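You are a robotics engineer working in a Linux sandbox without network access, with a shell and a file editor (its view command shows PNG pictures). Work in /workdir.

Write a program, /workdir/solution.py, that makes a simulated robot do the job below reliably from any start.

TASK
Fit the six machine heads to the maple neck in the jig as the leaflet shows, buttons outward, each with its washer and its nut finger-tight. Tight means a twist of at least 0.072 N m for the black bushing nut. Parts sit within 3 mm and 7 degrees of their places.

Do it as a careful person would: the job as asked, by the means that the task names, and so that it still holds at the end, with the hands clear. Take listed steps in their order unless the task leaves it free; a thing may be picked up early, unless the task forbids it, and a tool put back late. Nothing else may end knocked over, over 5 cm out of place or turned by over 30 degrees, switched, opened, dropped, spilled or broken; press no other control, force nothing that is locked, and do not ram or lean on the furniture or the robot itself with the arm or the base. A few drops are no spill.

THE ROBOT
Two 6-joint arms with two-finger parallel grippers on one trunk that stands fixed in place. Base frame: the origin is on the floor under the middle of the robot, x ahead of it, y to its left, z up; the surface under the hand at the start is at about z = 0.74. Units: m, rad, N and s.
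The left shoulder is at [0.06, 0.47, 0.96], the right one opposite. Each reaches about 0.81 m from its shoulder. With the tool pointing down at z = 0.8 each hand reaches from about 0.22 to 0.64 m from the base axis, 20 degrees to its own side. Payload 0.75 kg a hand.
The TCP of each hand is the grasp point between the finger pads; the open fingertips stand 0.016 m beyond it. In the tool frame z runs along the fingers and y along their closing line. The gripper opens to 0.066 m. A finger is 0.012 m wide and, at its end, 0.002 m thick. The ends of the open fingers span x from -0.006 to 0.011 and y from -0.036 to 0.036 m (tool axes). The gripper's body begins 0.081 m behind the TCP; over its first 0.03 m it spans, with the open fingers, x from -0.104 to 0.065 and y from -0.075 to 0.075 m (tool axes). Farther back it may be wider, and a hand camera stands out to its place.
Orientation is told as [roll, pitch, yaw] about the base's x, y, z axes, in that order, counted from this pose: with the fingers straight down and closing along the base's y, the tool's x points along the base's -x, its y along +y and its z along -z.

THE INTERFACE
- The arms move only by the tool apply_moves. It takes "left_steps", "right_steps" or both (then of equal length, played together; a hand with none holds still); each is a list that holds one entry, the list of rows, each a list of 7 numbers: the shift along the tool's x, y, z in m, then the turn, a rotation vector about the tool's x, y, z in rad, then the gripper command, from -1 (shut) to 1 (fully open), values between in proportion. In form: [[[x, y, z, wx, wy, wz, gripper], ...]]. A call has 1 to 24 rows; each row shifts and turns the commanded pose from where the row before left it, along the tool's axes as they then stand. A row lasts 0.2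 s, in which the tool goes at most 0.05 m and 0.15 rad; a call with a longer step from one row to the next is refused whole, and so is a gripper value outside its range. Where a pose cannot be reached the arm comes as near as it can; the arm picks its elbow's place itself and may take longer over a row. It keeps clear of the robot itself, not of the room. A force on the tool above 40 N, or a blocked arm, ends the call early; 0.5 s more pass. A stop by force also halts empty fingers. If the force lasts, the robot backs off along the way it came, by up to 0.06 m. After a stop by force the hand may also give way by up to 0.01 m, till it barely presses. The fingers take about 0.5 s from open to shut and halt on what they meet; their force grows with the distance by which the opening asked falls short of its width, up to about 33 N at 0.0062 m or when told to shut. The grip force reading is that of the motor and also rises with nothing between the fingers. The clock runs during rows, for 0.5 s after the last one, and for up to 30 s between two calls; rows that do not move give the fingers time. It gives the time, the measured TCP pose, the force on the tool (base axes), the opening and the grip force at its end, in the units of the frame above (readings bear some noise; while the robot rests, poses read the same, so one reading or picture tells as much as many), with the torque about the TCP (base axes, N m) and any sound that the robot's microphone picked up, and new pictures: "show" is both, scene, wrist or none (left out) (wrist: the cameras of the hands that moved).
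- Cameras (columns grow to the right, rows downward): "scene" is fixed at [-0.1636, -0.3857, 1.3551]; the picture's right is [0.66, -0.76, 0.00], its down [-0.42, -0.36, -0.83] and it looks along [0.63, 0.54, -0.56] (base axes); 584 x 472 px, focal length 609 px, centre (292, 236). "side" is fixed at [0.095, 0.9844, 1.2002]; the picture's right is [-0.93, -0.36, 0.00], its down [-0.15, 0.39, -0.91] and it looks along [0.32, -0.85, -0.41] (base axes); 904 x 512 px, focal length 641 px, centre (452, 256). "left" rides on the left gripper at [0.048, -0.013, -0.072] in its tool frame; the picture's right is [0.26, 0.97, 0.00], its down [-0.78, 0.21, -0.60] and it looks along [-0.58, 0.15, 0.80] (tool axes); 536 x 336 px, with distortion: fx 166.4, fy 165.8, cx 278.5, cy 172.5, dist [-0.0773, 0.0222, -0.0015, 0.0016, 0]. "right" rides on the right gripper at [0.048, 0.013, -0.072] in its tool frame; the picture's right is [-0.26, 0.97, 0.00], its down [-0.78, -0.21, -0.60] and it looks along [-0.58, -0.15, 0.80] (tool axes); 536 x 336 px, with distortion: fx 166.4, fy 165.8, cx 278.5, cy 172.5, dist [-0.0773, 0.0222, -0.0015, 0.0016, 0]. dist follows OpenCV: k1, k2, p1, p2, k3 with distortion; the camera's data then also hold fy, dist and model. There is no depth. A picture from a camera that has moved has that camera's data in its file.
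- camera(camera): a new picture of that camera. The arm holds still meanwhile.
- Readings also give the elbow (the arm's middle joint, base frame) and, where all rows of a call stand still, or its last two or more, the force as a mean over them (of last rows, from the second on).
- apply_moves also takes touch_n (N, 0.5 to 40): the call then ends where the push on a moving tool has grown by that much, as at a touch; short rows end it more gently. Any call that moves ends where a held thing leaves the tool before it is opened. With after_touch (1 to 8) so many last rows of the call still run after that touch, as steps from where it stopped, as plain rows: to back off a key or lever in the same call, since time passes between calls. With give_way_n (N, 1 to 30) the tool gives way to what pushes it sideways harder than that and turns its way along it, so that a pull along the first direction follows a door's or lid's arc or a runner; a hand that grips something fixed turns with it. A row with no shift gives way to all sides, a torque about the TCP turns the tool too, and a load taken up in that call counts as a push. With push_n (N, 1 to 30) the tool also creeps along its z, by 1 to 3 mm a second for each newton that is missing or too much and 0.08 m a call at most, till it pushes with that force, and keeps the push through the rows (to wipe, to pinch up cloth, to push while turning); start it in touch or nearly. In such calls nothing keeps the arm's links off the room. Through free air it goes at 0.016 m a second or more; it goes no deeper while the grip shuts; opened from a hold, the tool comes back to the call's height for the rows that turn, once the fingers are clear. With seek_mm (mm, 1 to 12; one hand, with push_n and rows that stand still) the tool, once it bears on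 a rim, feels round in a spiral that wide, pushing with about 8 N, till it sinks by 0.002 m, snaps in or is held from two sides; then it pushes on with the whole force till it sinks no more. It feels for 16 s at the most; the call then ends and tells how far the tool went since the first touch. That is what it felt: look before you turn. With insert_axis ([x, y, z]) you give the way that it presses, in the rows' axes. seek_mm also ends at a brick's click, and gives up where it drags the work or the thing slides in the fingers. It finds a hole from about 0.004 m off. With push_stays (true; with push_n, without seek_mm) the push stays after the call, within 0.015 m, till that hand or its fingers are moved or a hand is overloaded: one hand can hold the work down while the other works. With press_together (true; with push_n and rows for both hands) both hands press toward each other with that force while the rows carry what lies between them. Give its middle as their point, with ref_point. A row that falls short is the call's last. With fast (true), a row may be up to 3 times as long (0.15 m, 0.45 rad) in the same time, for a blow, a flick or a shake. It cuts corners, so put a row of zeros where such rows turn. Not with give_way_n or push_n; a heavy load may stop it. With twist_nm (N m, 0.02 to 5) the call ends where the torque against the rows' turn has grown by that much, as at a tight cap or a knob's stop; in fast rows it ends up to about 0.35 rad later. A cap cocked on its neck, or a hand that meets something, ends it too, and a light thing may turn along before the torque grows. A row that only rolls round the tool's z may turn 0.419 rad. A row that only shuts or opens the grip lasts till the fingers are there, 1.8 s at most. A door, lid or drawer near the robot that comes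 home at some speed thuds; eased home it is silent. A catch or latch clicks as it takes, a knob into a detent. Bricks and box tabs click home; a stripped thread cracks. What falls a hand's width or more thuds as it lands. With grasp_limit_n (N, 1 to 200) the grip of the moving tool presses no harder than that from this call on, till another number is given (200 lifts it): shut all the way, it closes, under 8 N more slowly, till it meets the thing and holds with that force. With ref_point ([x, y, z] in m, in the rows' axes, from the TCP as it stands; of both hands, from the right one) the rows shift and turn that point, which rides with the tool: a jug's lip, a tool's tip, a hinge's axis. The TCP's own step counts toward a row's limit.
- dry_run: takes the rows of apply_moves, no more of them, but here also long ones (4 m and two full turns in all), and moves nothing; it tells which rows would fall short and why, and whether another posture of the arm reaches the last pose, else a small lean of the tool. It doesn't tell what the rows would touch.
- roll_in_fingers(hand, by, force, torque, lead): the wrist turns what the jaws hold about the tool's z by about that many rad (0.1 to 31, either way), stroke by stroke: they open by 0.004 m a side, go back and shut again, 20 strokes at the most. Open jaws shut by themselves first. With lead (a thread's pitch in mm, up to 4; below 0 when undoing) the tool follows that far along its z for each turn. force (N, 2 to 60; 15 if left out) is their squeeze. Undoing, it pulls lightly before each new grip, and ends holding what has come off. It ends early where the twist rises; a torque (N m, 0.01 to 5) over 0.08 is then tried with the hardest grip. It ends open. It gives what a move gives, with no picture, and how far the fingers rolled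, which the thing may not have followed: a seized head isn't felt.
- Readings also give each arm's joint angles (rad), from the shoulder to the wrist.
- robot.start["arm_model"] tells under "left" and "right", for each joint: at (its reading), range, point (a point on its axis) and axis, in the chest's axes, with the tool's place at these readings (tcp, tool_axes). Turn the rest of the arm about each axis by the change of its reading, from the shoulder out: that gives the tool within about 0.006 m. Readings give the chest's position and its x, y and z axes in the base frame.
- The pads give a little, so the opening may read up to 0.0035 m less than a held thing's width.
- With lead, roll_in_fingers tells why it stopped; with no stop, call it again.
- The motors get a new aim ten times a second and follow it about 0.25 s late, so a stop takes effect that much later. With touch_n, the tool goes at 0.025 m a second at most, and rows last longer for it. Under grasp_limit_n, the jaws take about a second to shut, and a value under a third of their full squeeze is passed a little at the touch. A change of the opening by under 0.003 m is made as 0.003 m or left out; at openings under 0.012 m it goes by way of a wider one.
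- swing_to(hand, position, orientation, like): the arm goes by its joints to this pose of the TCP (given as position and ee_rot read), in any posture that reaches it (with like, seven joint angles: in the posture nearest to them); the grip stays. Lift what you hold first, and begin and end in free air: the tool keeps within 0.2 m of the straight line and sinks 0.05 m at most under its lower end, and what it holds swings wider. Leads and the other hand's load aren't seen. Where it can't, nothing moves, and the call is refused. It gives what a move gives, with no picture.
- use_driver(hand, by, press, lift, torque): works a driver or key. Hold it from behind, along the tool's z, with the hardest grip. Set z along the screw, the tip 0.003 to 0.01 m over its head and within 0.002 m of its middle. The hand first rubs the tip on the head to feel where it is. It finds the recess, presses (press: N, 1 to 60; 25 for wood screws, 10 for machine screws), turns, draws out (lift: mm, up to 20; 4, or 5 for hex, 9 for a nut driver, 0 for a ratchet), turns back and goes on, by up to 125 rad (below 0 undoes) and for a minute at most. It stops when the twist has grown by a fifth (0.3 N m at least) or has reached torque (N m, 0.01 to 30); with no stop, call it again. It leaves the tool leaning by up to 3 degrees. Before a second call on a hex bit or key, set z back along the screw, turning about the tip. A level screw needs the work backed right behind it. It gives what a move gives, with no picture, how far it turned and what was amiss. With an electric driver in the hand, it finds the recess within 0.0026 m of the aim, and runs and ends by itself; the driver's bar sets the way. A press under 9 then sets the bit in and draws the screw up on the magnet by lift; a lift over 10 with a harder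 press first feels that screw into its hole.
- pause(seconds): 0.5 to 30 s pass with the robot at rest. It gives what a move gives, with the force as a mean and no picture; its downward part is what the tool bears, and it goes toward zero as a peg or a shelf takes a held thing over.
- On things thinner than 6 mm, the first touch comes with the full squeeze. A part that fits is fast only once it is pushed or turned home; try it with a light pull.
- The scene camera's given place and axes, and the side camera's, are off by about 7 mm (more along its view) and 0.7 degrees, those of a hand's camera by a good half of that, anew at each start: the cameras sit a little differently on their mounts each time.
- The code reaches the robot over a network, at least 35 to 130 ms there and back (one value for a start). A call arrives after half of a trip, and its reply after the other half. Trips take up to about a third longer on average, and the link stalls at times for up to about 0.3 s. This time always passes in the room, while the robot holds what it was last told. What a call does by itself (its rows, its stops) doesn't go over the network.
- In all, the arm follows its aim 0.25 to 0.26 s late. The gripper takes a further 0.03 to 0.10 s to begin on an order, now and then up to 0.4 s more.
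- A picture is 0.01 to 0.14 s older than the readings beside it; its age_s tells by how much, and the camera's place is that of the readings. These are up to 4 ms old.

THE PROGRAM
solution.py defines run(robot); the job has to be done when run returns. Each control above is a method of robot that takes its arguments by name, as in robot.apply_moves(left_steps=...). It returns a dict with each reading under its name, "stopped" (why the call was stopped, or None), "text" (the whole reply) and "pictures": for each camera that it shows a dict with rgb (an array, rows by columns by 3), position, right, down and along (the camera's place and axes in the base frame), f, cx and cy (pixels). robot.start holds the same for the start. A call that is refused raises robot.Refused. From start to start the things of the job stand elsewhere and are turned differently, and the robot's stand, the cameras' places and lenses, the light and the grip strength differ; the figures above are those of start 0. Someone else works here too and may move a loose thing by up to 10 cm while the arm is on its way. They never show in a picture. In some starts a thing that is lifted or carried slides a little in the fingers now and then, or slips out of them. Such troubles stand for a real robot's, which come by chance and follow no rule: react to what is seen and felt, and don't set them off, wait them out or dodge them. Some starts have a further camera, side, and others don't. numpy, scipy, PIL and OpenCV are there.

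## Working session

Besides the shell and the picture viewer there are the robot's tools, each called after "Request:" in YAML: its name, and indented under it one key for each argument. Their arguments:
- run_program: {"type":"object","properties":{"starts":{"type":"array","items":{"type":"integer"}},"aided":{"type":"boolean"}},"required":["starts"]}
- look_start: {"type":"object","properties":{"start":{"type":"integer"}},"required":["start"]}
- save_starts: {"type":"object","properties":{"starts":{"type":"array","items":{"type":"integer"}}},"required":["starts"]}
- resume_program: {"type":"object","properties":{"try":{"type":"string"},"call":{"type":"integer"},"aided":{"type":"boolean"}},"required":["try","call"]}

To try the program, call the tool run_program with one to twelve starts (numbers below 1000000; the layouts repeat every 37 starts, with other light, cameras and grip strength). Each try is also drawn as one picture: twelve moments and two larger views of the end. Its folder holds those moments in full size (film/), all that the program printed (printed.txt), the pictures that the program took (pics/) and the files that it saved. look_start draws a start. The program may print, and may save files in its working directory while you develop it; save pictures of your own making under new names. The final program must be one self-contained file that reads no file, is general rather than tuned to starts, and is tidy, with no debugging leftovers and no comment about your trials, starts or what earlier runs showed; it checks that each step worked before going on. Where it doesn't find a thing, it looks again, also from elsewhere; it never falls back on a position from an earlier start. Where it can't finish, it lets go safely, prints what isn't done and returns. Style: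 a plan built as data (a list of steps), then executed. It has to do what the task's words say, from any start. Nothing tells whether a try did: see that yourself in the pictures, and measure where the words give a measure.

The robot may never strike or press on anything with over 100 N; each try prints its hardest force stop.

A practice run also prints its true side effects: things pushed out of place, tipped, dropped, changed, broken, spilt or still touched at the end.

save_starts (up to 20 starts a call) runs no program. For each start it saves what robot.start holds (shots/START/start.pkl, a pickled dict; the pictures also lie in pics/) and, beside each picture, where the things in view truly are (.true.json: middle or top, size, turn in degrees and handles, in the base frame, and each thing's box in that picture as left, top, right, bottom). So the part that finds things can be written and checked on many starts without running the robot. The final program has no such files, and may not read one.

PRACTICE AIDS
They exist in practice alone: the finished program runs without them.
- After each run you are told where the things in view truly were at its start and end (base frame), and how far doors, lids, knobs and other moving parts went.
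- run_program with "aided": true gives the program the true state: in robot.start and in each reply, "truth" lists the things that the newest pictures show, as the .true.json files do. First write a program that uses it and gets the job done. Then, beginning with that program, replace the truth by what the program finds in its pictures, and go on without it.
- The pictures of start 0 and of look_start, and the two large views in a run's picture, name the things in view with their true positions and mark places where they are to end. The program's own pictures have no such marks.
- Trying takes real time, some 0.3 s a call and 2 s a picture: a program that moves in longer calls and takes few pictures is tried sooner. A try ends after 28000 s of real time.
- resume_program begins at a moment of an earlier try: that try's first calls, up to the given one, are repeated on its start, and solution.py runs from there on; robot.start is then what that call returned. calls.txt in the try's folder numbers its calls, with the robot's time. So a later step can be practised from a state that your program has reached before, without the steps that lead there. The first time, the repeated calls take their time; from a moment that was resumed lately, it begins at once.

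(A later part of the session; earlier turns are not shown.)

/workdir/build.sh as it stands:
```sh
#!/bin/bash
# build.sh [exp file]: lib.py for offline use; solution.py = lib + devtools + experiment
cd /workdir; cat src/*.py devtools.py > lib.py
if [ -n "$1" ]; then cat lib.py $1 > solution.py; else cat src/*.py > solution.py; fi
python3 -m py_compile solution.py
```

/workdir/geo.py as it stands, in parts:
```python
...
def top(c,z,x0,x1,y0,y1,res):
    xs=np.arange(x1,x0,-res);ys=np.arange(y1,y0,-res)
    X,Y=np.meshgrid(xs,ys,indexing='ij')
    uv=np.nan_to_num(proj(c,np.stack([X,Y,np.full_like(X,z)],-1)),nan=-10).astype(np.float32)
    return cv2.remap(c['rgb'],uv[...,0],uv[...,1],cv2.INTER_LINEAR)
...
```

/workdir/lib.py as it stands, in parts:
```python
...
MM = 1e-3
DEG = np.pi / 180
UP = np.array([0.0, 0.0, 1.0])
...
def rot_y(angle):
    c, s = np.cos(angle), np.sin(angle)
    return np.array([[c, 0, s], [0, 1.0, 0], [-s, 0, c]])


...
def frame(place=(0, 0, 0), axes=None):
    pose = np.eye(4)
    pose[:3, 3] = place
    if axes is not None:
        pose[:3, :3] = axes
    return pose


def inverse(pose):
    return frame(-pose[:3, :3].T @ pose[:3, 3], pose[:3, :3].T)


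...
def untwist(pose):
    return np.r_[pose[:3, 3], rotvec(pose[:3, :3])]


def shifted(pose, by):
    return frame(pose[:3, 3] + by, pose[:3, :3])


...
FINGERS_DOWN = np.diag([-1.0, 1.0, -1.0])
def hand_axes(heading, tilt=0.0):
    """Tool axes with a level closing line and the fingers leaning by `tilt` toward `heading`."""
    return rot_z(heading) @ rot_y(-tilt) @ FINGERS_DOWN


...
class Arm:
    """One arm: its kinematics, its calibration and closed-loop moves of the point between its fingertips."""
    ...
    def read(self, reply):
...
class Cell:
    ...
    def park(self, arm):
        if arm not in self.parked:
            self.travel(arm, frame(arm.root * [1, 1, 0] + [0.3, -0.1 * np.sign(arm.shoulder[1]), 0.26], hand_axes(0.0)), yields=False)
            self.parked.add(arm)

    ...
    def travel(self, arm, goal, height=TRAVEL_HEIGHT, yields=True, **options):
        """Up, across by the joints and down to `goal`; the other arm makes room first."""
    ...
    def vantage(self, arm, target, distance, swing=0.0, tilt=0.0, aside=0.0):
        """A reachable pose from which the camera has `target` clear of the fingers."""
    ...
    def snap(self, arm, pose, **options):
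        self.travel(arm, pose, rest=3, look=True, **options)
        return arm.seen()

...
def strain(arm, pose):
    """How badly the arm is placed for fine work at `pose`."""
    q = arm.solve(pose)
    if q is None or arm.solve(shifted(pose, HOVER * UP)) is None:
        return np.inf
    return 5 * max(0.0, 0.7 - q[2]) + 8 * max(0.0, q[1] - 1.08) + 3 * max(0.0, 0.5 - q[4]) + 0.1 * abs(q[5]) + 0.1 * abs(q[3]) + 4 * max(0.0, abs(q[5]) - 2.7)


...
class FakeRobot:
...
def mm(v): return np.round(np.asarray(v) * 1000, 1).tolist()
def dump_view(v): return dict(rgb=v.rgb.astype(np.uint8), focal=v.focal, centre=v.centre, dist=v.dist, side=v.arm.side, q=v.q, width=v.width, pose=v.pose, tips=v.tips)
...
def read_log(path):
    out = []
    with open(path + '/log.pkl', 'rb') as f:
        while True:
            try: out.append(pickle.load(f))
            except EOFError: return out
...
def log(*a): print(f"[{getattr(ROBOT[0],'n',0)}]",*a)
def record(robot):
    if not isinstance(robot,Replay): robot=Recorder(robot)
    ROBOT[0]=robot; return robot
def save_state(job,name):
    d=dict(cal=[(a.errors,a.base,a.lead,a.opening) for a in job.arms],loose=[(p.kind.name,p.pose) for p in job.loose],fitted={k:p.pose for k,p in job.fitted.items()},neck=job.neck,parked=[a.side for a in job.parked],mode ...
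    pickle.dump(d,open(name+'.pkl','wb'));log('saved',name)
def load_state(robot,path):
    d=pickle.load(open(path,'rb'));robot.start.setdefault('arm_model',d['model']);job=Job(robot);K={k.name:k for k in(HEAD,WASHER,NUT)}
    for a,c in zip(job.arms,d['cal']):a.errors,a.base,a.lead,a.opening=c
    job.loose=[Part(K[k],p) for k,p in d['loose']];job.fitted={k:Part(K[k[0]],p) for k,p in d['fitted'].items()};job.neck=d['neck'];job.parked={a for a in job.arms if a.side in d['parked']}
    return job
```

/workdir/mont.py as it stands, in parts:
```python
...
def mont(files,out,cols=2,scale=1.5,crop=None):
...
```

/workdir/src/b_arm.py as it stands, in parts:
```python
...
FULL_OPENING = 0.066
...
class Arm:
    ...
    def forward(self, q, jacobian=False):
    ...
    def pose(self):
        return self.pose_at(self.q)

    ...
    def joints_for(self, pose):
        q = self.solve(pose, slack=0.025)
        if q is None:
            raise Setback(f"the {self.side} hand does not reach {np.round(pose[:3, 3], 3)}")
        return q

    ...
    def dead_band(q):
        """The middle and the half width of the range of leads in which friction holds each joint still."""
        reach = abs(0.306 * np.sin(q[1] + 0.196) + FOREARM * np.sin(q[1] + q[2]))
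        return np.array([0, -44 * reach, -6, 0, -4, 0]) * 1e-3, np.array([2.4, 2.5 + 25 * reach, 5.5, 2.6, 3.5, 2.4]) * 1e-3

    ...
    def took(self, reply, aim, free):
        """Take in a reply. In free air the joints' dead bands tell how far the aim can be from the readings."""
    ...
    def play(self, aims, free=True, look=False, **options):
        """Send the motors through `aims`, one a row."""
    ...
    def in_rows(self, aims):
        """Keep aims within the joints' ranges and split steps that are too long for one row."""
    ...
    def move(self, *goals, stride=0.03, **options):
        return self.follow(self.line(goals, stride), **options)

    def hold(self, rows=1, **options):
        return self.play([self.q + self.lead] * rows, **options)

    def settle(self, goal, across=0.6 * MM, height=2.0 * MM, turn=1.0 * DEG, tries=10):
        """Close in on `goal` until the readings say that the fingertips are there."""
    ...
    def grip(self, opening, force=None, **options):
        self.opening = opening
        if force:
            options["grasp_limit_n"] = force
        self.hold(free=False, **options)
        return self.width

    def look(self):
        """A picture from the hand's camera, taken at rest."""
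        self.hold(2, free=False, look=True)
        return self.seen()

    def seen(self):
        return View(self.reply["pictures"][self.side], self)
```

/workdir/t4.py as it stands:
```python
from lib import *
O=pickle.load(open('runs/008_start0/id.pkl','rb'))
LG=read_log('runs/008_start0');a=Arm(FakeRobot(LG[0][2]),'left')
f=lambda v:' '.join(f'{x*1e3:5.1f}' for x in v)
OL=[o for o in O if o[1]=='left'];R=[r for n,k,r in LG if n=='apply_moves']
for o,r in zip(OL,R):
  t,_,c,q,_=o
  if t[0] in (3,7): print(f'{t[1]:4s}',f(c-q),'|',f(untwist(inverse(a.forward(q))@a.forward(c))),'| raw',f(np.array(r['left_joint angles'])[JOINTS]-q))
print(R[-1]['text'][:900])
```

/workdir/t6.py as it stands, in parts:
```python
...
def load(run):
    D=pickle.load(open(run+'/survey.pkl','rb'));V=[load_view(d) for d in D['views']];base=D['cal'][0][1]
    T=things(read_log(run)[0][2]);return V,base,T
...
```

View /workdir/start0/pics/000_side.png

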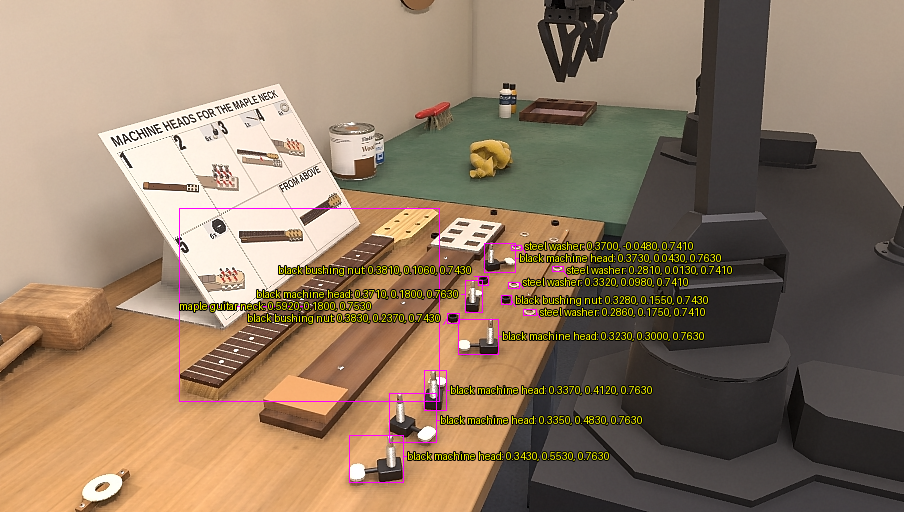

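```bash
cd /workdir && cat geo.py mont.py t6.py; ls shots/7 shots/7/pics; python3 - <<'E'
import json,glob
for s in range(37):
    f=sorted(glob.glob(f'shots/{s}/pics/*scene.true.json'))[0]
    T=json.load(open(f))
    n=[t for t in T['things'] if 'neck' in t['name']]
    print(s,n[0]['centre'],n[0]['yaw'],[k for k in T if k not in('things','time_s')],end=' | ')
E
```

```text
import numpy as np, cv2, pickle, json
def proj(c,P):
    P=np.asarray(P,float); d=P-np.asarray(c['position'])
    x=d@np.asarray(c['right']);y=d@np.asarray(c['down']);z=d@np.asarray(c['along'])
    z=np.where(z<1e-3,np.nan,z)
    x=x/z;y=y/z
    if 'dist' in c:
        k1,k2,p1,p2,k3=c['dist'];r2=x*x+y*y
        s=1+k1*r2+k2*r2*r2
        x,y=x*s+2*p1*x*y+p2*(r2+2*x*x),y*s+p1*(r2+2*y*y)+2*p2*x*y
    return np.stack([c['f']*x+c['cx'],c.get('fy',c['f'])*y+c['cy']],-1)
def top(c,z,x0,x1,y0,y1,res):
    xs=np.arange(x1,x0,-res);ys=np.arange(y1,y0,-res)
    X,Y=np.meshgrid(xs,ys,indexing='ij')
    uv=np.nan_to_num(proj(c,np.stack([X,Y,np.full_like(X,z)],-1)),nan=-10).astype(np.float32)
    return cv2.remap(c['rgb'],uv[...,0],uv[...,1],cv2.INTER_LINEAR)
def rays(c,uv):
    uv=np.asarray(uv,float).reshape(-1,1,2)
    K=np.array([[c['f'],0,c['cx']],[0,c.get('fy',c['f']),c['cy']],[0,0,1]])
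    n=cv2.undistortPointsIter(uv,K,np.array(c.get('dist',np.zeros(5))),None,None,(3,30,1e-9)).reshape(-1,2)
    return n[:,:1]*c['right']+n[:,1:]*c['down']+c['along']
def onplane(c,uv,z):
    r=rays(c,uv);return c['position']+r*((z-c['position'][2])/r[:,2:])
def campose(c):
    from scipy.spatial.transform import Rotation as Rot
    return np.array(c['position']),Rot.from_matrix(np.array([c['right'],c['down'],c['along']]).T).as_matrix()
def withpose(c,p,R):
    d=dict(c);d['position']=p;d['right'],d['down'],d['along']=R.T;return d
import sys
from PIL import Image, ImageDraw
def mont(files,out,cols=2,scale=1.5,crop=None):
    ims=[]
    for f in files:
        im=Image.open(f).convert('RGB') if isinstance(f,str) else Image.fromarray(f)
        if crop: im=im.crop(crop)
        im=im.resize((int(im.width*scale),int(im.height*scale)),Image.BICUBIC)
        if isinstance(f,str): ImageDraw.Draw(im).text((3,3),f.split('/')[-1],fill=(255,0,0))
        ims.append(im)
    w=max(i.width for i in ims);h=max(i.height for i in ims)
    W=Image.new('RGB',(w*cols,h*((len(ims)+cols-1)//cols)))
    for j,im in enumerate(ims): W.paste(im,((j%cols)*w,(j//cols)*h))
    W.save(out)
if __name__=='__main__':
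    crop=eval(sys.argv[3]); mont(sys.argv[4:],'v/a.png',int(sys.argv[1]),float(sys.argv[2]),crop)
from lib import *
from mont import mont
def load(run):
    D=pickle.load(open(run+'/survey.pkl','rb'));V=[load_view(d) for d in D['views']];base=D['cal'][0][1]
    T=things(read_log(run)[0][2]);return V,base,T
if __name__=='__main__':
  for run in sys.argv[1:]:
    V,base,T=load(run);t=time.time()
    P=find_parts(V,np.arange(-.25,.16,.00125),np.arange(-.22,.69,.00125));print(run,len(P),time.time()-t)
    for p in sorted(P,key=lambda p:(p.kind.name,-p.quality)):
        if p.quality<.45:continue
        c=apply(p.pose,[.016*(p.kind is HEAD),0,p.kind.height/2])
        tt=[(apply(base,t['centre'])-c,t) for t in T if p.kind.name in t['name']];d,t=min(tt,key=lambda e:np.linalg.norm(e[0]))
        print(p.kind.name[-6:],f'{p.quality:.2f}',mm(p.place),round(p.lean/DEG),*((mm(d),round(wrap(t['yaw']*DEG+np.pi/2-p.yaw,p.kind.period or 1e-9)/DEG)) if np.linalg.norm(d)<.012 else ['-']))
shots/7:
pics
start.pkl

shots/7/pics:
000_left.json
000_left.png
000_left.true.json
000_right.json
000_right.png
000_right.true.json
000_scene.json
000_scene.png
000_scene.true.json
000_side.json
000_side.png
000_side.true.json
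0 [0.592, 0.18, 0.753] -90.0 [] | 1 [0.6, 0.222, 0.753] -91.0 [] | 2 [0.598, 0.178, 0.753] -89.0 [] | 3 [0.575, 0.27, 0.753] -91.0 [] | 4 [0.635, 0.08, 0.753] -90.0 [] | 5 [0.636, 0.128, 0.753] -91.0 [] | 6 [0.651, 0.089, 0.753] -90.0 [] | 7 [0.734, 0.256, 0.753] -89.0 [] | 8 [0.589, 0.118, 0.753] -88.0 [] | 9 [0.684, 0.269, 0.753] -90.0 [] | 10 [0.531, 0.169, 0.753] -92.0 [] | 11 [0.655, 0.177, 0.753] -89.0 [] | 12 [0.637, 0.219, 0.753] -86.0 [] | 13 [0.597, 0.258, 0.753] -88.0 [] | 14 [0.588, 0.143, 0.753] -89.0 [] | 15 [0.551, 0.174, 0.753] -90.0 [] | 16 [0.592, 0.256, 0.753] -89.0 [] | 17 [0.671, 0.176, 0.753] -88.0 [] | 18 [0.589, 0.158, 0.753] -86.0 [] | 19 [0.642, 0.138, 0.753] -92.0 [] | 20 [0.534, 0.248, 0.753] -87.0 [] | 21 [0.606, 0.23, 0.753] -90.0 [] | 22 [0.622, 0.248, 0.753] -91.0 [] | 23 [0.689, 0.128, 0.753] -89.0 [] | 24 [0.538, 0.158, 0.753] -92.0 [] | 25 [0.684, 0.216, 0.753] -91.0 [] | 26 [0.561, 0.003, 0.753] -88.0 [] | 27 [0.693, 0.229, 0.753] -89.0 [] | 28 [0.6, 0.116, 0.753] -91.0 [] | 29 [0.589, 0.222, 0.753] -92.0 [] | 30 [0.57, 0.095, 0.753] -88.0 [] | 31 [0.626, 0.265, 0.753] -88.0 [] | 32 [0.573, 0.335, 0.753] -87.0 [] | 33 [0.637, 0.102, 0.753] -87.0 [] | 34 [0.589, 0.311, 0.753] -88.0 [] | 35 [0.597, 0.044, 0.753] -89.0 [] | 36 [0.685, 0.206, 0.753] -90.0 [] | 
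```

```bash
cd /workdir && cat > t12.py <<'E'
import pickle,numpy as np,json,sys
from geo import *
from mont import mont
import cv2
ims=[]
for s in range(37):
    S=pickle.load(open(f'shots/{s}/start.pkl','rb'));c=S['pictures']['scene']
    n=[t for t in json.load(open(f'shots/{s}/pics/000_scene.true.json'))['things'] if 'neck' in t['name']][0]['centre']
    im=top(c,.742,n[0]-.06,n[0]+.16,n[1]-.36,n[1]+.40,.002).copy()
    im[80,::6]=(0,255,0);im[55,::6]=(255,0,0);im[::4,200]=(0,255,0)
    cv2.putText(im,str(s),(2,14),0,.5,(0,0,255),2);ims.append(im)
mont(ims,'v/a.png',4,1)
E
python3 t12.py
```

```text
(no output)
```

View /workdir/v/a.png

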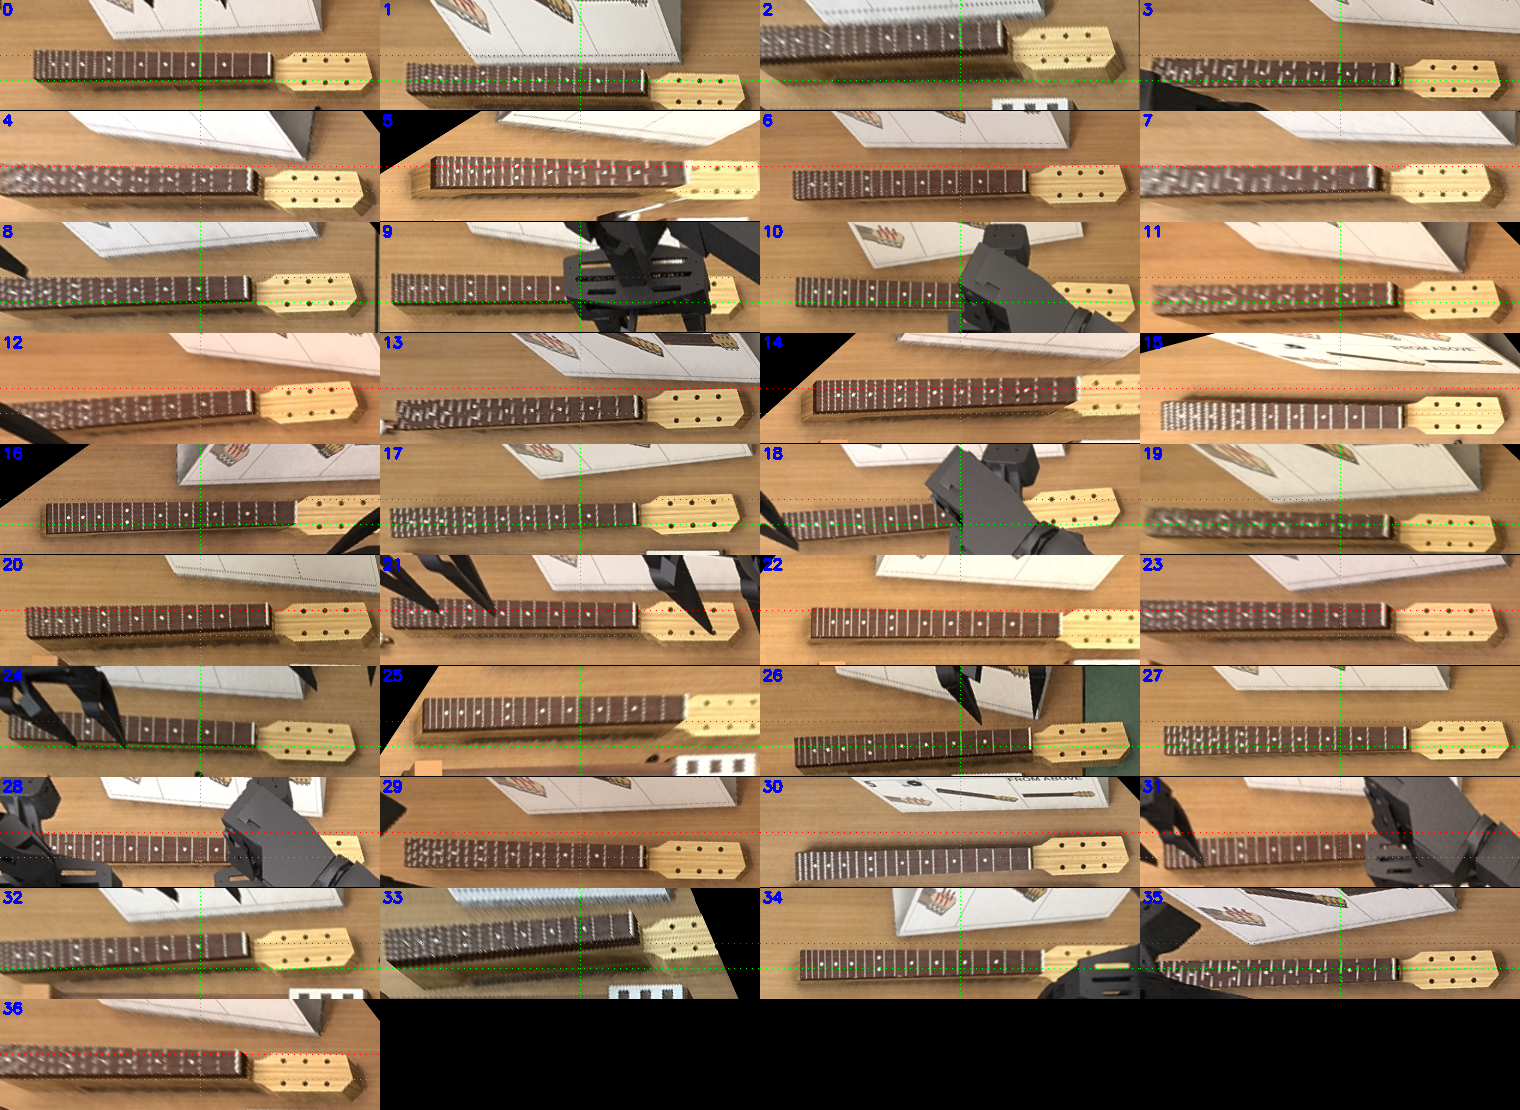

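```bash
cd /workdir && cat > exp.py <<'E'
def neck_grip(neck, y, pitch, roll):
    return neck @ frame([0, y, 0.011], rot_y(-roll) @ hand_axes(-np.pi/2, pitch))
def run(robot):
    j=load_state(record(robot),'/workdir/runs/011_start0/heads.pkl')
    L,R=j.arms;V=[]
    neck=frame([.1304,-.0143,0])
    for p in range(0,45,5): log(p,[round(strain(L,neck_grip(n,.262,p*DEG,0)),2) for n in (neck,frame([0,0,.024]),frame([0,0,.07]),shifted(neck,.07*UP))])
    g=neck_grip(neck,.262,20*DEG,0)
    j.park(L)
    V.append(j.snap(R,j.vantage(R,np.array([0,0,.07]),.17),height=.13))
    L.opening=FULL_OPENING
    j.travel(L,shifted(g,.04*UP),yields=False,rest=2,look=True)
    L.move(shifted(g,.012*UP),stride=.005);L.settle(shifted(g,.01*UP),across=1*MM);L.move(g,stride=.003)
    log('at',mm(untwist(inverse(g)@L.pose)),L.reply['left_ft_force'])
    L.look()
    log('grip',mm(L.grip(0.0)),mm(untwist(inverse(g)@L.pose)),L.reply['left_ft_force'])
    for h in (.01,.02,.04,.07,.09):
        L.move(shifted(g,h*UP),stride=.005,free=False,rest=2,look=True)
        log(h,mm(untwist(L.pose@inverse(g))[3:]),mm(L.pose[:3,3]-g[:3,3]),'lead',mm(L.lead-L.dead_band(L.q)[0]),L.reply['left_ft_force'],L.reply['left_torque'],mm(L.width),L.reply['stopped'])
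        if h in(.02,.09):V.append(R.look());robot.camera(camera='side')
    log('J',mm(L.forward(L.q,True)[2]),mm(L.dead_band(L.q)[1]))
    save_state(j,'lifted')
    pickle.dump([dump_view(v) for v in V],open('views.pkl','wb'))
E
./build.sh exp.py
```

```text
(no output)
```

Request:
resume_program:
  try: "011_start0"
  call: 215

```text
start 0: the program ran to its end; ended at 529 s after 20 calls; force stops 3, the hardest at 40 N; side effects: nt neck is still touched; picture: runs/012_start0/film.png
truly, at the start (base frame, m): maple guitar neck middle [0.592, 0.18, 0.753], turned -90.0 degrees; black machine head middle [0.371, 0.18, 0.763], turned -167.0 degrees; steel washer middle [0.286, 0.175, 0.741], turned 82.0 degrees; black machine head middle [0.343, 0.553, 0.763], turned -58.0 degrees; steel washer middle [0.332, 0.098, 0.741], turned 90.0 degrees; black machine head middle [0.335, 0.483, 0.763], turned 79.0 degrees; steel washer middle [0.37, -0.048, 0.741], turned 105.0 degrees; black machine head middle [0.323, 0.3, 0.763], turned -69.0 degrees; steel washer middle [0.372, -0.113, 0.741], turned 55.0 degrees; black machine head middle [0.337, 0.412, 0.763], turned -165.0 degrees; steel washer middle [0.281, 0.013, 0.741], turned 95.0 degrees; black machine head middle [0.373, 0.043, 0.763], turned 131.0 degrees; steel washer middle [0.314, -0.106, 0.741], turned 92.0 degrees; black bushing nut middle [0.328, 0.155, 0.743], turned -115.0 degrees; black bushing nut middle [0.383, 0.237, 0.743], turned -56.0 degrees; black bushing nut middle [0.381, 0.106, 0.743], turned 37.0 degrees
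truly, at the end (base frame, m): maple guitar neck middle [0.572, 0.187, 0.762], turned -90.0 degrees; black machine head middle [0.5, -0.087, 0.775], turned -90.0 degrees; steel washer middle [0.286, 0.175, 0.741], turned 82.0 degrees; black machine head middle [0.424, -0.045, 0.775], turned 91.0 degrees; steel washer middle [0.332, 0.098, 0.741], turned 90.0 degrees; black machine head middle [0.499, -0.045, 0.775], turned -90.0 degrees; steel washer middle [0.37, -0.048, 0.741], turned 105.0 degrees; black machine head middle [0.425, -0.003, 0.775], turned 90.0 degrees; steel washer middle [0.372, -0.113, 0.741], turned 55.0 degrees; black machine head middle [0.425, -0.087, 0.775], turned 90.0 degrees; steel washer middle [0.281, 0.013, 0.741], turned 95.0 degrees; black machine head middle [0.499, -0.003, 0.775], turned -91.0 degrees; steel washer middle [0.314, -0.106, 0.741], turned 92.0 degrees; black bushing nut middle [0.328, 0.155, 0.743], turned -115.0 degrees; black bushing nut middle [0.383, 0.237, 0.743], turned -56.0 degrees; black bushing nut middle [0.381, 0.106, 0.743], turned 37.0 degrees
[0] 0 [np.float64(1.35), np.float64(0.11), np.float64(0.11), np.float64(1.26)]
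[0] 5 [np.float64(0.35), np.float64(0.12), np.float64(0.12), np.float64(0.41)]
[0] 10 [np.float64(0.14), np.float64(0.15), np.float64(0.14), np.float64(0.14)]
[0] 15 [np.float64(0.16), np.float64(0.17), np.float64(0.16), np.float64(0.16)]
[0] 20 [np.float64(0.18), np.float64(0.2), np.float64(0.19), np.float64(0.17)]
[0] 25 [np.float64(0.2), np.float64(0.23), np.float64(0.22), np.float64(0.19)]
[0] 30 [np.float64(0.22), np.float64(0.26), np.float64(0.24), np.float64(0.21)]
[0] 35 [np.float64(0.24), np.float64(0.29), np.float64(0.27), np.float64(0.23)]
[0] 40 [np.float64(0.26), np.float64(0.32), np.float64(0.3), np.float64(0.25)]
[9] at [3.2, -2.9, 4.6, 10.7, 5.5, -2.1] [-11.8, 4.4, 3.7]
[11] grip 45.4 [3.0, -1.7, 4.9, 6.7, 3.4, -3.5] [-14.9, 5.1, 3.0]
[12] 0.01 [12.8, 26.0, -2.7] [-5.4, 3.0, -4.5] lead [0.4, -40.8, -5.4, 1.5, -1.6, 2.5] [7.5, -3.2, -12.1] [-0.13, -0.16, 0.13] 45.4 None
[13] 0.02 [20.7, 37.3, -0.8] [-7.9, 3.9, -3.9] lead [-0.3, -55.7, -7.4, 9.0, 3.3, -0.4] [21.5, -7.8, -16.5] [0.06, -0.16, 0.1] 45.4 None
[15] 0.04 [32.8, 71.3, -2.3] [-14.2, 5.8, -0.6] lead [0.0, 0.0, 0.0, 0.0, 0.0, 0.0] [5.1, -1.8, -2.8] [0.02, 0.21, -0.09] 45.4 stopped in row 11 (left hand): the force on the tool passed its limit at 40 N (the readings are from after the stop); the commanded pose is now the measured one
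[16] 0.07 [43.6, 97.7, -0.7] [-18.7, 7.7, 2.8] lead [0.0, 0.0, 0.0, 0.0, 0.0, 0.0] [3.7, -1.0, -3.4] [0.09, 0.21, -0.05] 45.4 stopped in row 12 (left hand): the force on the tool passed its limit at 40 N (the readings are from after the stop); the commanded pose is now the measured one
[17] 0.09 [51.5, 117.6, 0.1] [-22.4, 9.6, 4.1] lead [0.0, 0.0, 0.0, 0.0, 0.0, 0.0] [3.0, -0.9, -2.6] [0.05, 0.21, -0.05] 45.4 stopped in row 8 (left hand): the force on the tool passed its limit at 40 N (the readings are from after the stop); the commanded pose is now the measured one
[18] J [0.0, -570.1, -284.0, 66.2, 6.2, 0.0] [2.4, 16.7, 5.5, 2.6, 3.5, 2.4]
[18] saved lifted
```

```bash
cd /workdir && ls runs/012_start0/pics && cat > t13.py <<'E'
from lib import *
Lg=read_log('runs/012_start0');S=Lg[0][2]
S.setdefault('arm_model',pickle.load(open('runs/011_start0/heads.pkl','rb'))['model'])
a=Arm(FakeRobot(S),'left')
np.set_printoptions(precision=2)
for i,(n,kw,r) in enumerate(Lg):
    if 'left_steps' in kw:
        a.read(r);W=np.r_[r['left_ft_force'],r['left_torque']]
        print(i,a.q,'tau',a.forward(a.q,True).T@W,W,r['left_elbow'])
print(Lg[15][2]['text'][:900])
E
python3 t13.py
```

```text
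258_right.json
258_right.png
259_right.json
259_right.png
261_left.json
261_left.png
268_left.json
268_left.png
270_left.json
270_left.png
271_left.json
271_left.png
273_right.json
273_right.png
274_side.json
274_side.png
275_left.json
275_left.png
276_left.json
276_left.png
277_left.json
277_left.png
278_right.json
278_right.png
279_side.json
279_side.png
2 [ 0.34  0.93  0.92  0.4   1.18 -1.33] tau [-0.75 -2.3  -1.44  0.03 -0.19  0.01] [ 1.9   0.6   3.9   0.12  0.19 -0.07] [0.3199, 0.3779, 1.0918]
3 [ 0.34  0.95  0.94  0.4   1.14 -1.34] tau [ 0.37 -1.4  -0.83  0.17 -0.03 -0.04] [ 0.5  -0.8   2.4   0.12  0.09 -0.08] [0.3229, 0.3771, 1.0859]
4 [ 0.34  1.    0.94  0.41  1.1  -1.36] tau [ 0.79 -0.05  2.63 -0.19  2.67 -0.03] [-12.     4.6    4.4    0.12   0.18  -0.11] [0.3292, 0.376, 1.0718]
5 [ 0.34  1.    0.93  0.41  1.09 -1.36] tau [-0.61  1.28 -1.39 -0.14 -1.93 -0.03] [ 9.8  -3.6  -5.3   0.08  0.   -0.03] [0.329, 0.376, 1.071]
6 [ 0.34  0.99  0.94  0.41  1.1  -1.37] tau [-0.1   1.73 -0.29 -0.16 -1.2  -0.01] [ 5.   -2.4  -4.9   0.04 -0.22  0.08] [0.3281, 0.3758, 1.0741]
7 [ 0.34  0.99  0.94  0.41  1.08 -1.37] tau [-0.18 -1.7  -1.53  0.14 -0.55 -0.03] [ 3.5  -1.2   2.1   0.12  0.17 -0.1 ] [0.3281, 0.3758, 1.0741]
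8 [ 0.34  0.99  0.95  0.42  1.08 -1.37] tau [ 0.04 -1.5  -0.67  0.11  0.07 -0.02] [-0.5   0.2   2.7   0.05 -0.01 -0.02] [0.3281, 0.3758, 1.0741]
9 [ 0.34  1.02  0.94  0.42  1.08 -1.38] tau [ 0.87  0.5   2.89 -0.21  2.66 -0.03] [-11.8    4.4    3.7    0.1    0.21  -0.12] [0.3309, 0.3749, 1.0662]
10 [ 0.34  1.02  0.94  0.42  1.08 -1.38] tau [ 0.62  0.52  2.63 -0.24  2.36  0.02] [-10.5    4.1    3.2    0.13   0.19  -0.06] [0.3309, 0.3749, 1.0662]
11 [ 0.34  1.02  0.94  0.42  1.07 -1.38] tau [ 0.98  0.93  3.45 -0.16  2.63  0.05] [-14.9    5.1    3.    -0.1   -0.35   0.2 ] [0.3309, 0.3749, 1.065]
12 [ 0.34  1.02  0.94  0.41  1.1  -1.37] tau [-0.39  5.33  1.   -0.37 -1.67  0.06] [  7.5   -3.2  -12.1   -0.13  -0.16   0.13] [0.3309, 0.3751, 1.066]
13 [ 0.34  1.02  0.94  0.41  1.11 -1.36] tau [-1.57  5.1  -2.07 -0.49 -4.53  0.04] [ 21.5   -7.8  -16.5    0.06  -0.16   0.1 ] [0.3311, 0.3748, 1.0669]
15 [ 0.34  1.02  0.93  0.4   1.15 -1.34] tau [-0.29  0.8  -0.58 -0.03 -0.83 -0.01] [ 5.1  -1.8  -2.8   0.02  0.21 -0.09] [0.3299, 0.3751, 1.067]
16 [ 0.34  1.01  0.92  0.39  1.19 -1.32] tau [-0.38  1.47  0.08 -0.21 -0.55  0.03] [ 3.7  -1.   -3.4   0.09  0.21 -0.05] [0.33, 0.375, 1.068]
17 [ 0.34  1.01  0.92  0.39  1.21 -1.32] tau [-0.25  1.12  0.04 -0.11 -0.42  0.03] [ 3.   -0.9  -2.6   0.05  0.21 -0.05] [0.33, 0.375, 1.068]
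t: 522.4
left_position: [0.5822, 0.2115, 0.7703]
left_ee_rot: [-0.079, -0.361, -1.508]
left_ft_force: [5.1, -1.8, -2.8]
left_mean force: [24.06, -8.24, -21.86]
left_torque: [0.02, 0.21, -0.09]
left_gripper_width: 0.0454
left_grasp_force: 33.2
left_joint angles: [0.337, 1.016, 0.0, 0.932, 0.398, 1.154, -1.342]
left_elbow: [0.3299, 0.3751, 1.067]
right_position: [0.4769, -0.0498, 0.9086]
right_ee_rot: [-0.057, -0.1, 0.801]
right_ft_force: [-3.4, -4.3, -0.6]
right_mean force: [5.99, 6.53, -0.23]
right_torque: [0.04, 0.02, 0.03]
right_gripper_width: 0.0659
right_grasp_force: 0.1
right_joint angles: [0.81, 0.904, 0.0, 0.641, -0.058, 1.501, 0.01]
right_elbow: [0.248, -0.2731, 1.099]
left joints allow a turn about the tool's z of: [1.571, -4.363]
chest position: [0.0001, 0.0, 0.96]
chest axes: [[1.0, 0.0, -0.0001], [0.0, 1.0, 0.0], [0.0001, 0.0, 1.0]]
stops so far: 1, the hardest at 40 N
stoppe
```

View /workdir/runs/012_start0/film.png

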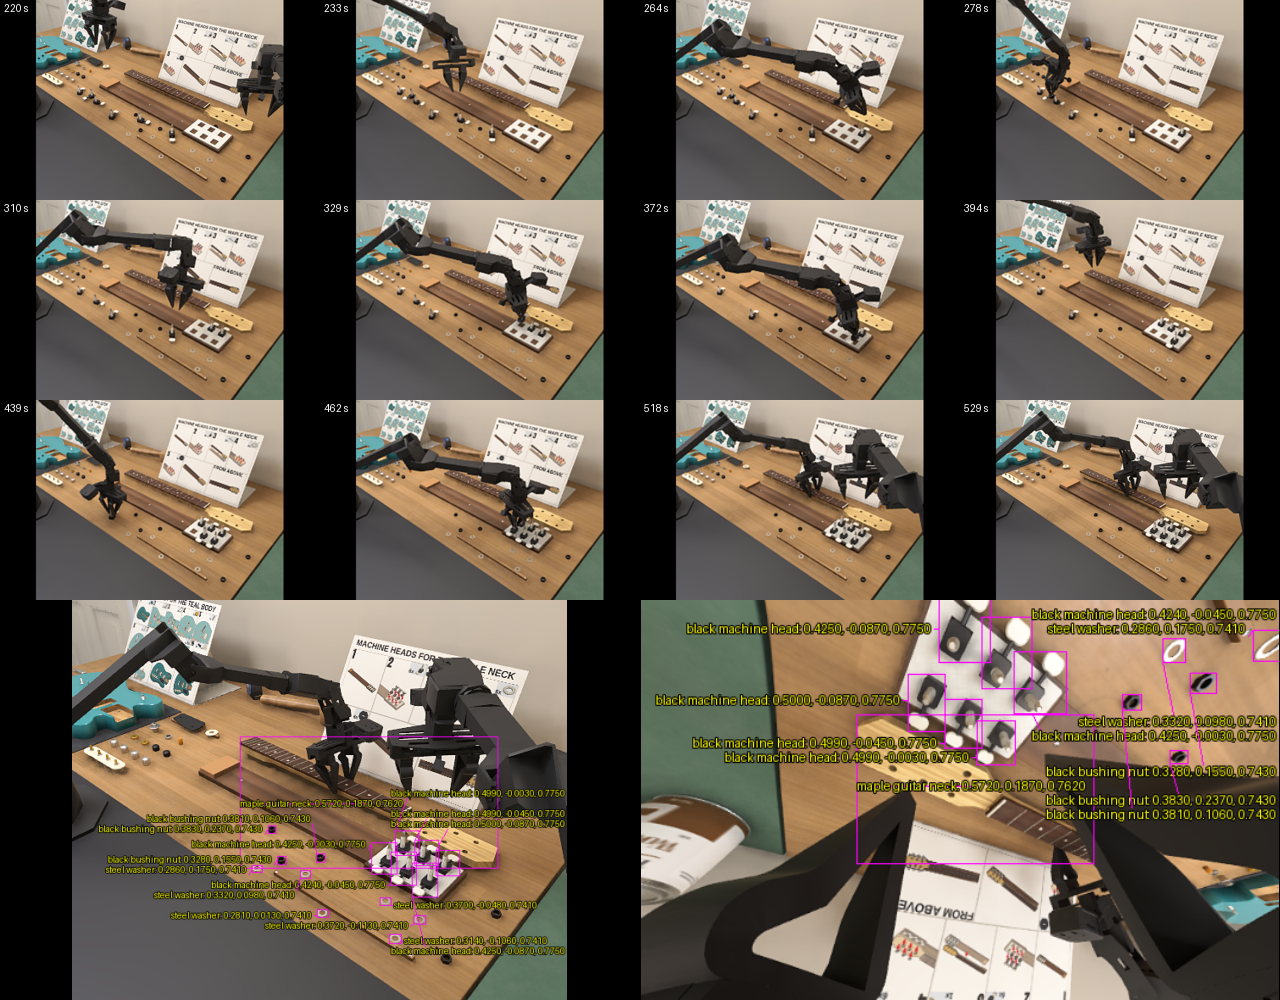

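```bash
cd /workdir && sed -n '222,230p' runs/012_start0/calls.txt; cat > exp.py <<'E'
def run(robot):
    j=load_state(record(robot),'/workdir/runs/012_start0/lifted.pkl')
    L,R=j.arms
    np.set_printoptions(precision=2)
    L.lead=L.dead_band(L.q)[0]+np.array([0,17,0,0,0,0])*1e-3
    g=L.pose;q0=L.q.copy()
    def show(tag):
        r=L.reply;log(tag,'dq',mm(L.q-q0),'lead',mm(L.lead-L.dead_band(L.q)[0]),'p',mm(L.pose[:3,3]-g[:3,3]),r.get('left_mean force'),r['left_ft_force'],r['left_torque'],(r['stopped'] or '')[:20])
        return r['stopped']
    for e in list(range(25,100,5)):
        z=L.pose[2,3]-g[2,3]
        q=L.joints_for(shifted(g,z*UP));d,f=L.dead_band(q)
        aim=q+d+np.array([0,-e,-15,0,0,0])*1e-3
        L.play(L.in_rows([aim])+[aim]*3,free=False)
        if show(e) or z>.06:break
    robot.camera(camera='side')
    for e in list(range(e,-40,-8)):
        z=L.pose[2,3]-g[2,3]
        q=L.joints_for(shifted(g,z*UP));d,f=L.dead_band(q)
        aim=q+d+np.array([0,-e,-5,0,0,0])*1e-3
        L.play(L.in_rows([aim])+[aim]*3,free=False)
        if show(e) or z<.003:break
E
./build.sh exp.py
```

```text
222 509.8 s apply_moves
223 510.6 s apply_moves
224 512.0 s apply_moves
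225 512.9 s apply_moves
226 514.4 s apply_moves
227 516.2 s apply_moves
228 518.4 s apply_moves
229 519.3 s apply_moves
230 519.4 s camera
```

Request:
resume_program:
  try: "012_start0"
  call: 226

```text
start 0: the program ran to its end; ended at 527 s after 10 calls; force stops 1, the hardest at 40 N; side effects: nt neck is still touched; picture: runs/013_start0/film.png
truly, at the start (base frame, m): maple guitar neck middle [0.592, 0.18, 0.753], turned -90.0 degrees; black machine head middle [0.371, 0.18, 0.763], turned -167.0 degrees; steel washer middle [0.286, 0.175, 0.741], turned 82.0 degrees; black machine head middle [0.343, 0.553, 0.763], turned -58.0 degrees; steel washer middle [0.332, 0.098, 0.741], turned 90.0 degrees; black machine head middle [0.335, 0.483, 0.763], turned 79.0 degrees; steel washer middle [0.37, -0.048, 0.741], turned 105.0 degrees; black machine head middle [0.323, 0.3, 0.763], turned -69.0 degrees; steel washer middle [0.372, -0.113, 0.741], turned 55.0 degrees; black machine head middle [0.337, 0.412, 0.763], turned -165.0 degrees; steel washer middle [0.281, 0.013, 0.741], turned 95.0 degrees; black machine head middle [0.373, 0.043, 0.763], turned 131.0 degrees; steel washer middle [0.314, -0.106, 0.741], turned 92.0 degrees; black bushing nut middle [0.328, 0.155, 0.743], turned -115.0 degrees; black bushing nut middle [0.383, 0.237, 0.743], turned -56.0 degrees; black bushing nut middle [0.381, 0.106, 0.743], turned 37.0 degrees
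truly, at the end (base frame, m): maple guitar neck middle [0.591, 0.18, 0.755], turned -90.0 degrees; black machine head middle [0.5, -0.087, 0.775], turned -90.0 degrees; steel washer middle [0.286, 0.175, 0.741], turned 82.0 degrees; black machine head middle [0.424, -0.045, 0.775], turned 91.0 degrees; steel washer middle [0.332, 0.098, 0.741], turned 90.0 degrees; black machine head middle [0.499, -0.045, 0.775], turned -90.0 degrees; steel washer middle [0.37, -0.048, 0.741], turned 105.0 degrees; black machine head middle [0.425, -0.003, 0.775], turned 90.0 degrees; steel washer middle [0.372, -0.113, 0.741], turned 55.0 degrees; black machine head middle [0.425, -0.087, 0.775], turned 90.0 degrees; steel washer middle [0.281, 0.013, 0.741], turned 95.0 degrees; black machine head middle [0.499, -0.003, 0.775], turned -91.0 degrees; steel washer middle [0.314, -0.106, 0.741], turned 92.0 degrees; black bushing nut middle [0.328, 0.155, 0.743], turned -115.0 degrees; black bushing nut middle [0.383, 0.237, 0.743], turned -56.0 degrees; black bushing nut middle [0.381, 0.106, 0.743], turned 37.0 degrees
[1] 25 dq [-0.4, 0.1, -27.5, -3.5, 10.9, 0.4] lead [0.4, -24.9, 12.5, 3.5, -10.9, -0.4] p [6.1, -1.7, 7.9] [-4.43, 1.53, -7.34] [-2.6, 0.7, -8.8] [-0.04, -0.18, 0.08] 
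[2] 30 dq [-0.2, -0.9, -24.6, -3.7, 12.6, 6.0] lead [0.2, -43.5, 10.4, 1.2, 0.1, -0.4] p [5.0, -1.4, 7.5] [22.67, -8.0, -13.62] [23.4, -8.6, -14.2] [-0.05, -0.08, 0.04] 
[3] 35 dq [-0.0, -1.9, -20.6, -3.2, 11.7, 6.3] lead [0.0, -46.8, 6.4, 0.8, 0.3, -1.1] p [4.1, -1.3, 7.0] [26.12, -8.64, -15.0] [26.5, -9.2, -14.7] [-0.01, 0.09, 0.01] 
[4] 40 dq [-0.5, -3.2, -19.8, -3.6, 14.0, 5.4] lead [0.5, -49.4, 5.6, 1.4, -2.8, -0.6] p [3.8, -0.9, 7.5] [18.56, -6.58, -15.53] [18.7, -5.7, -15.0] [-0.11, -0.17, 0.12] 
[5] 45 dq [-0.6, -4.1, -21.1, -6.7, 15.0, 5.9] lead [0.6, -54.4, 6.9, 4.3, -3.0, -0.7] p [4.3, -0.4, 8.2] [19.39, -7.04, -15.92] [18.6, -7.5, -15.3] [-0.09, -0.04, 0.08] 
[6] 50 dq [-0.4, -4.4, -21.5, -9.9, 14.8, 4.1] lead [0.0, 0.0, 0.0, 0.0, 0.0, 0.0] p [4.6, -0.1, 8.3] [23.95, -8.16, -16.77] [1.2, -0.5, -3.1] [-0.02, -0.09, 0.04] stopped in row 4 (le
[7] 50 dq [-0.4, -5.3, -4.9, -10.2, 19.4, 11.4] lead [0.4, -59.8, 0.8, 7.6, -6.1, -5.6] p [-1.1, 1.9, 3.7] [25.06, -8.57, -16.58] [24.7, -8.9, -17.3] [-0.06, -0.16, 0.08] 
[8] 42 dq [-0.3, -6.1, 6.5, -8.1, 3.3, 5.7] lead [0.3, -42.7, -11.0, 6.9, 2.6, -3.1] p [-1.0, 2.0, 1.1] [26.13, -8.73, -15.15] [26.3, -8.8, -14.8] [0.14, 0.17, -0.1] 
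[9] 34 dq [-0.0, -6.8, 6.8, -2.7, -1.4, 1.6] lead [0.0, -29.3, -11.6, 2.3, 3.2, -0.8] p [-0.3, 0.7, 1.8] [14.5, -5.15, -11.28] [12.6, -3.6, -11.2] [0.06, 0.02, -0.02]
```

```bash
cd /workdir && cat > exp.py <<'E'
def swing(arm,q):
    P=arm.forward(q);M=P[:3,:3]@FINGERS_DOWN
    rpy=[np.arctan2(M[2,1],M[2,2]),-np.arcsin(M[2,0]),np.arctan2(M[1,0],M[0,0])]
    r=arm.robot.swing_to(hand=arm.side,position=[float(x) for x in P[:3,3]],orientation=[float(x) for x in rpy],like=[float(x) for x in np.insert(q,2,0)])
    arm.took(r,q,False)
def run(robot):
    j=load_state(record(robot),'/workdir/runs/012_start0/lifted.pkl')
    L,R=j.arms
    np.set_printoptions(precision=2)
    g=L.pose;q0=L.q.copy()
    def show(tag):
        r=L.reply;log(tag,r['t'],'dq',mm(L.q-q0),'lead',mm(L.lead-L.dead_band(L.q)[0]),'p',mm(L.pose[:3,3]-g[:3,3]),r.get('left_mean force'),r['left_ft_force'],r['left_torque'],(r['stopped'] or '')[:40])
        return r['stopped']
    def aim(p,l2,l3):
        q=L.joints_for(shifted(g,np.array(p)));return q+L.dead_band(q)[0]+np.array([0,l2,l3,0,0,0])*1e-3
    def tr(f,tag):
        try:f();show(tag)
        except Exception as e:log(tag,repr(e)[:300])
    tr(lambda:swing(L,aim([0,0,.08],-70,-15)),'swing up')
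    tr(lambda:L.hold(4,free=False),'hold')
    tr(lambda:swing(L,aim([-.1,0,.09],-70,-5)),'swing in')
    tr(lambda:L.hold(4,free=False),'hold')
    robot.camera(camera='side')
    for z in (.10,.11,.12):
        tr(lambda:L.play(L.in_rows([aim([-.1,0,z],-70,-10)])+[aim([-.1,0,z],-70,-10)]*3,free=False),f'up {z}')
    for l2 in (-50,-30,-20,-10,0,10):
        tr(lambda:L.play(L.in_rows([aim([-.1,0,.12],l2,0)])+[aim([-.1,0,.12],l2,0)]*3,free=False),f'down {l2}')
    R.look()
E
./build.sh exp.py
```

```text
(no output)
```

Request:
resume_program:
  try: "012_start0"
  call: 226

```text
start 0: the program ran to its end; ended at 533 s after 15 calls; force stops 3, the hardest at 40 N; side effects: nt neck is still touched; picture: runs/014_start0/film.png
truly, at the start (base frame, m): maple guitar neck middle [0.592, 0.18, 0.753], turned -90.0 degrees; black machine head middle [0.371, 0.18, 0.763], turned -167.0 degrees; steel washer middle [0.286, 0.175, 0.741], turned 82.0 degrees; black machine head middle [0.343, 0.553, 0.763], turned -58.0 degrees; steel washer middle [0.332, 0.098, 0.741], turned 90.0 degrees; black machine head middle [0.335, 0.483, 0.763], turned 79.0 degrees; steel washer middle [0.37, -0.048, 0.741], turned 105.0 degrees; black machine head middle [0.323, 0.3, 0.763], turned -69.0 degrees; steel washer middle [0.372, -0.113, 0.741], turned 55.0 degrees; black machine head middle [0.337, 0.412, 0.763], turned -165.0 degrees; steel washer middle [0.281, 0.013, 0.741], turned 95.0 degrees; black machine head middle [0.373, 0.043, 0.763], turned 131.0 degrees; steel washer middle [0.314, -0.106, 0.741], turned 92.0 degrees; black bushing nut middle [0.328, 0.155, 0.743], turned -115.0 degrees; black bushing nut middle [0.383, 0.237,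 0.743], turned -56.0 degrees; black bushing nut middle [0.381, 0.106, 0.743], turned 37.0 degrees
truly, at the end (base frame, m): maple guitar neck middle [0.486, 0.182, 0.883], turned -90.0 degrees; black machine head middle [0.494, -0.086, 0.776], turned -90.0 degrees; steel washer middle [0.286, 0.175, 0.741], turned 82.0 degrees; black machine head middle [0.425, -0.045, 0.775], turned 90.0 degrees; steel washer middle [0.332, 0.098, 0.741], turned 90.0 degrees; black machine head middle [0.458, -0.033, 0.779], turned -101.0 degrees; steel washer middle [0.37, -0.048, 0.741], turned 105.0 degrees; black machine head middle [0.424, -0.004, 0.775], turned 91.0 degrees; steel washer middle [0.372, -0.113, 0.741], turned 55.0 degrees; black machine head middle [0.425, -0.087, 0.775], turned 90.0 degrees; steel washer middle [0.281, 0.013, 0.741], turned 95.0 degrees; black machine head middle [0.524, -0.009, 0.77], turned -97.0 degrees; steel washer middle [0.314, -0.106, 0.741], turned 92.0 degrees; black bushing nut middle [0.328, 0.155, 0.743], turned -115.0 degrees; black bushing nut middle [0.383, 0.237, 0.743], turned -56.0 degrees; black bushing nut middle [0.381, 0.106, 0.743], turned 37.0 degrees
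[1] swing up 515.6 dq [-0.4, -1.0, -27.5, -24.9, 100.9, 47.7] lead [0.0, 0.0, 0.0, 0.0, 0.0, 0.0] p [-12.0, 6.1, 6.6] None [0.2, -0.1, -3.6] [0.16, 0.14, -0.08] stopped (left hand): the force on the to
[2] hold 516.9 dq [-0.3, -0.7, -27.3, -24.8, 100.7, 47.6] lead [-0.0, -0.3, -0.2, -0.1, 0.1, 0.1] p [-12.1, 6.1, 6.4] [-2.92, 0.92, -2.16] [1.0, 0.3, -2.9] [0.09, 0.2, -0.14] 
[3] swing in 518.1 dq [5.9, -87.6, 171.7, -6.7, 13.4, 46.0] lead [0.0, 0.0, 0.0, 0.0, 0.0, 0.0] p [-40.1, 11.9, 0.4] None [-9.4, 2.9, -2.8] [-0.05, -0.02, 0.12] stopped (left hand): the force on the to
[4] hold 519.5 dq [6.0, -80.3, 161.1, -8.3, 21.8, 46.1] lead [-0.1, -7.2, 10.6, 1.6, -8.4, -0.1] p [-39.9, 11.8, -0.8] [-13.13, 4.39, -1.1] [-11.9, 4.5, -1.6] [-0.07, -0.19, 0.16] 
[5] up 0.1 520.7 dq [12.7, -166.1, 296.4, -11.1, -28.6, 17.9] lead [0.0, 0.0, 0.0, 0.0, 0.0, 0.0] p [-58.1, 17.3, 8.9] None [9.3, -0.8, 2.6] [-0.49, -0.11, 0.1] stopped in row 3 (left hand): the force 
[6] up 0.11 522.6 dq [75.0, -572.3, 563.3, 0.9, -72.2, 43.8] lead [-2.2, 0.1, -15.6, 4.9, -4.1, 4.2] p [-97.2, -1.7, 143.2] [13.28, -5.58, -7.03] [14.4, -5.8, -7.2] [0.13, 0.18, -0.12] 
[7] up 0.12 524.0 dq [75.0, -586.1, 562.1, -1.5, -51.1, 58.1] lead [-2.1, -0.5, -26.3, 1.5, -0.8, 1.0] p [-100.3, -0.8, 149.8] [4.29, -2.08, -11.57] [3.8, -1.5, -11.0] [-0.03, -0.16, 0.14] 
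[8] down -50 525.4 dq [75.3, -587.0, 561.9, -2.4, -40.6, 49.6] lead [-2.4, 20.4, -16.1, 2.4, -11.3, 9.6] p [-102.4, -0.2, 150.0] [1.38, -0.73, -5.83] [2.0, -0.2, -5.5] [0.08, 0.04, 0.03] 
[9] down -30 526.7 dq [74.7, -583.8, 566.3, -1.3, -40.2, 50.9] lead [-1.8, 37.2, -20.5, 1.3, -11.7, 8.2] p [-103.8, 0.5, 147.1] [-0.9, 0.32, -2.85] [-7.3, 3.2, -4.3] [-0.02, -0.16, 0.1] 
[10] down -20 528.1 dq [74.9, -574.9, 566.0, -1.9, -43.1, 49.6] lead [-2.1, 38.4, -20.2, 1.9, -8.8, 9.5] p [-103.7, 0.6, 142.8] [-1.54, 0.77, -1.88] [-5.7, 3.2, -3.2] [-0.03, -0.2, 0.13] 
[11] down -10 529.5 dq [75.3, -568.9, 566.0, -1.1, -43.7, 52.8] lead [-2.5, 42.3, -20.2, 1.1, -8.2, 6.4] p [-104.2, 0.4, 139.8] [-0.22, 0.36, -1.35] [-0.8, 0.7, -1.4] [0.1, 0.18, -0.09] 
[12] down 0 530.8 dq [75.2, -560.3, 569.5, 0.3, -45.6, 45.8] lead [-2.3, 43.8, -23.7, -0.3, -6.3, 13.3] p [-105.4, 0.9, 134.6] [0.02, -0.02, -1.09] [1.4, 0.0, -1.2] [0.14, 0.19, -0.13] 
[13] down 10 532.2 dq [75.1, -547.8, 570.2, -1.5, -47.8, 56.8] lead [-2.2, 41.3, -24.3, 1.5, -4.1, 2.3] p [-106.0, 1.6, 128.2] [-3.93, 1.99, -3.21] [-4.3, 2.5, -4.2] [-0.12, -0.18, 0.12]
```

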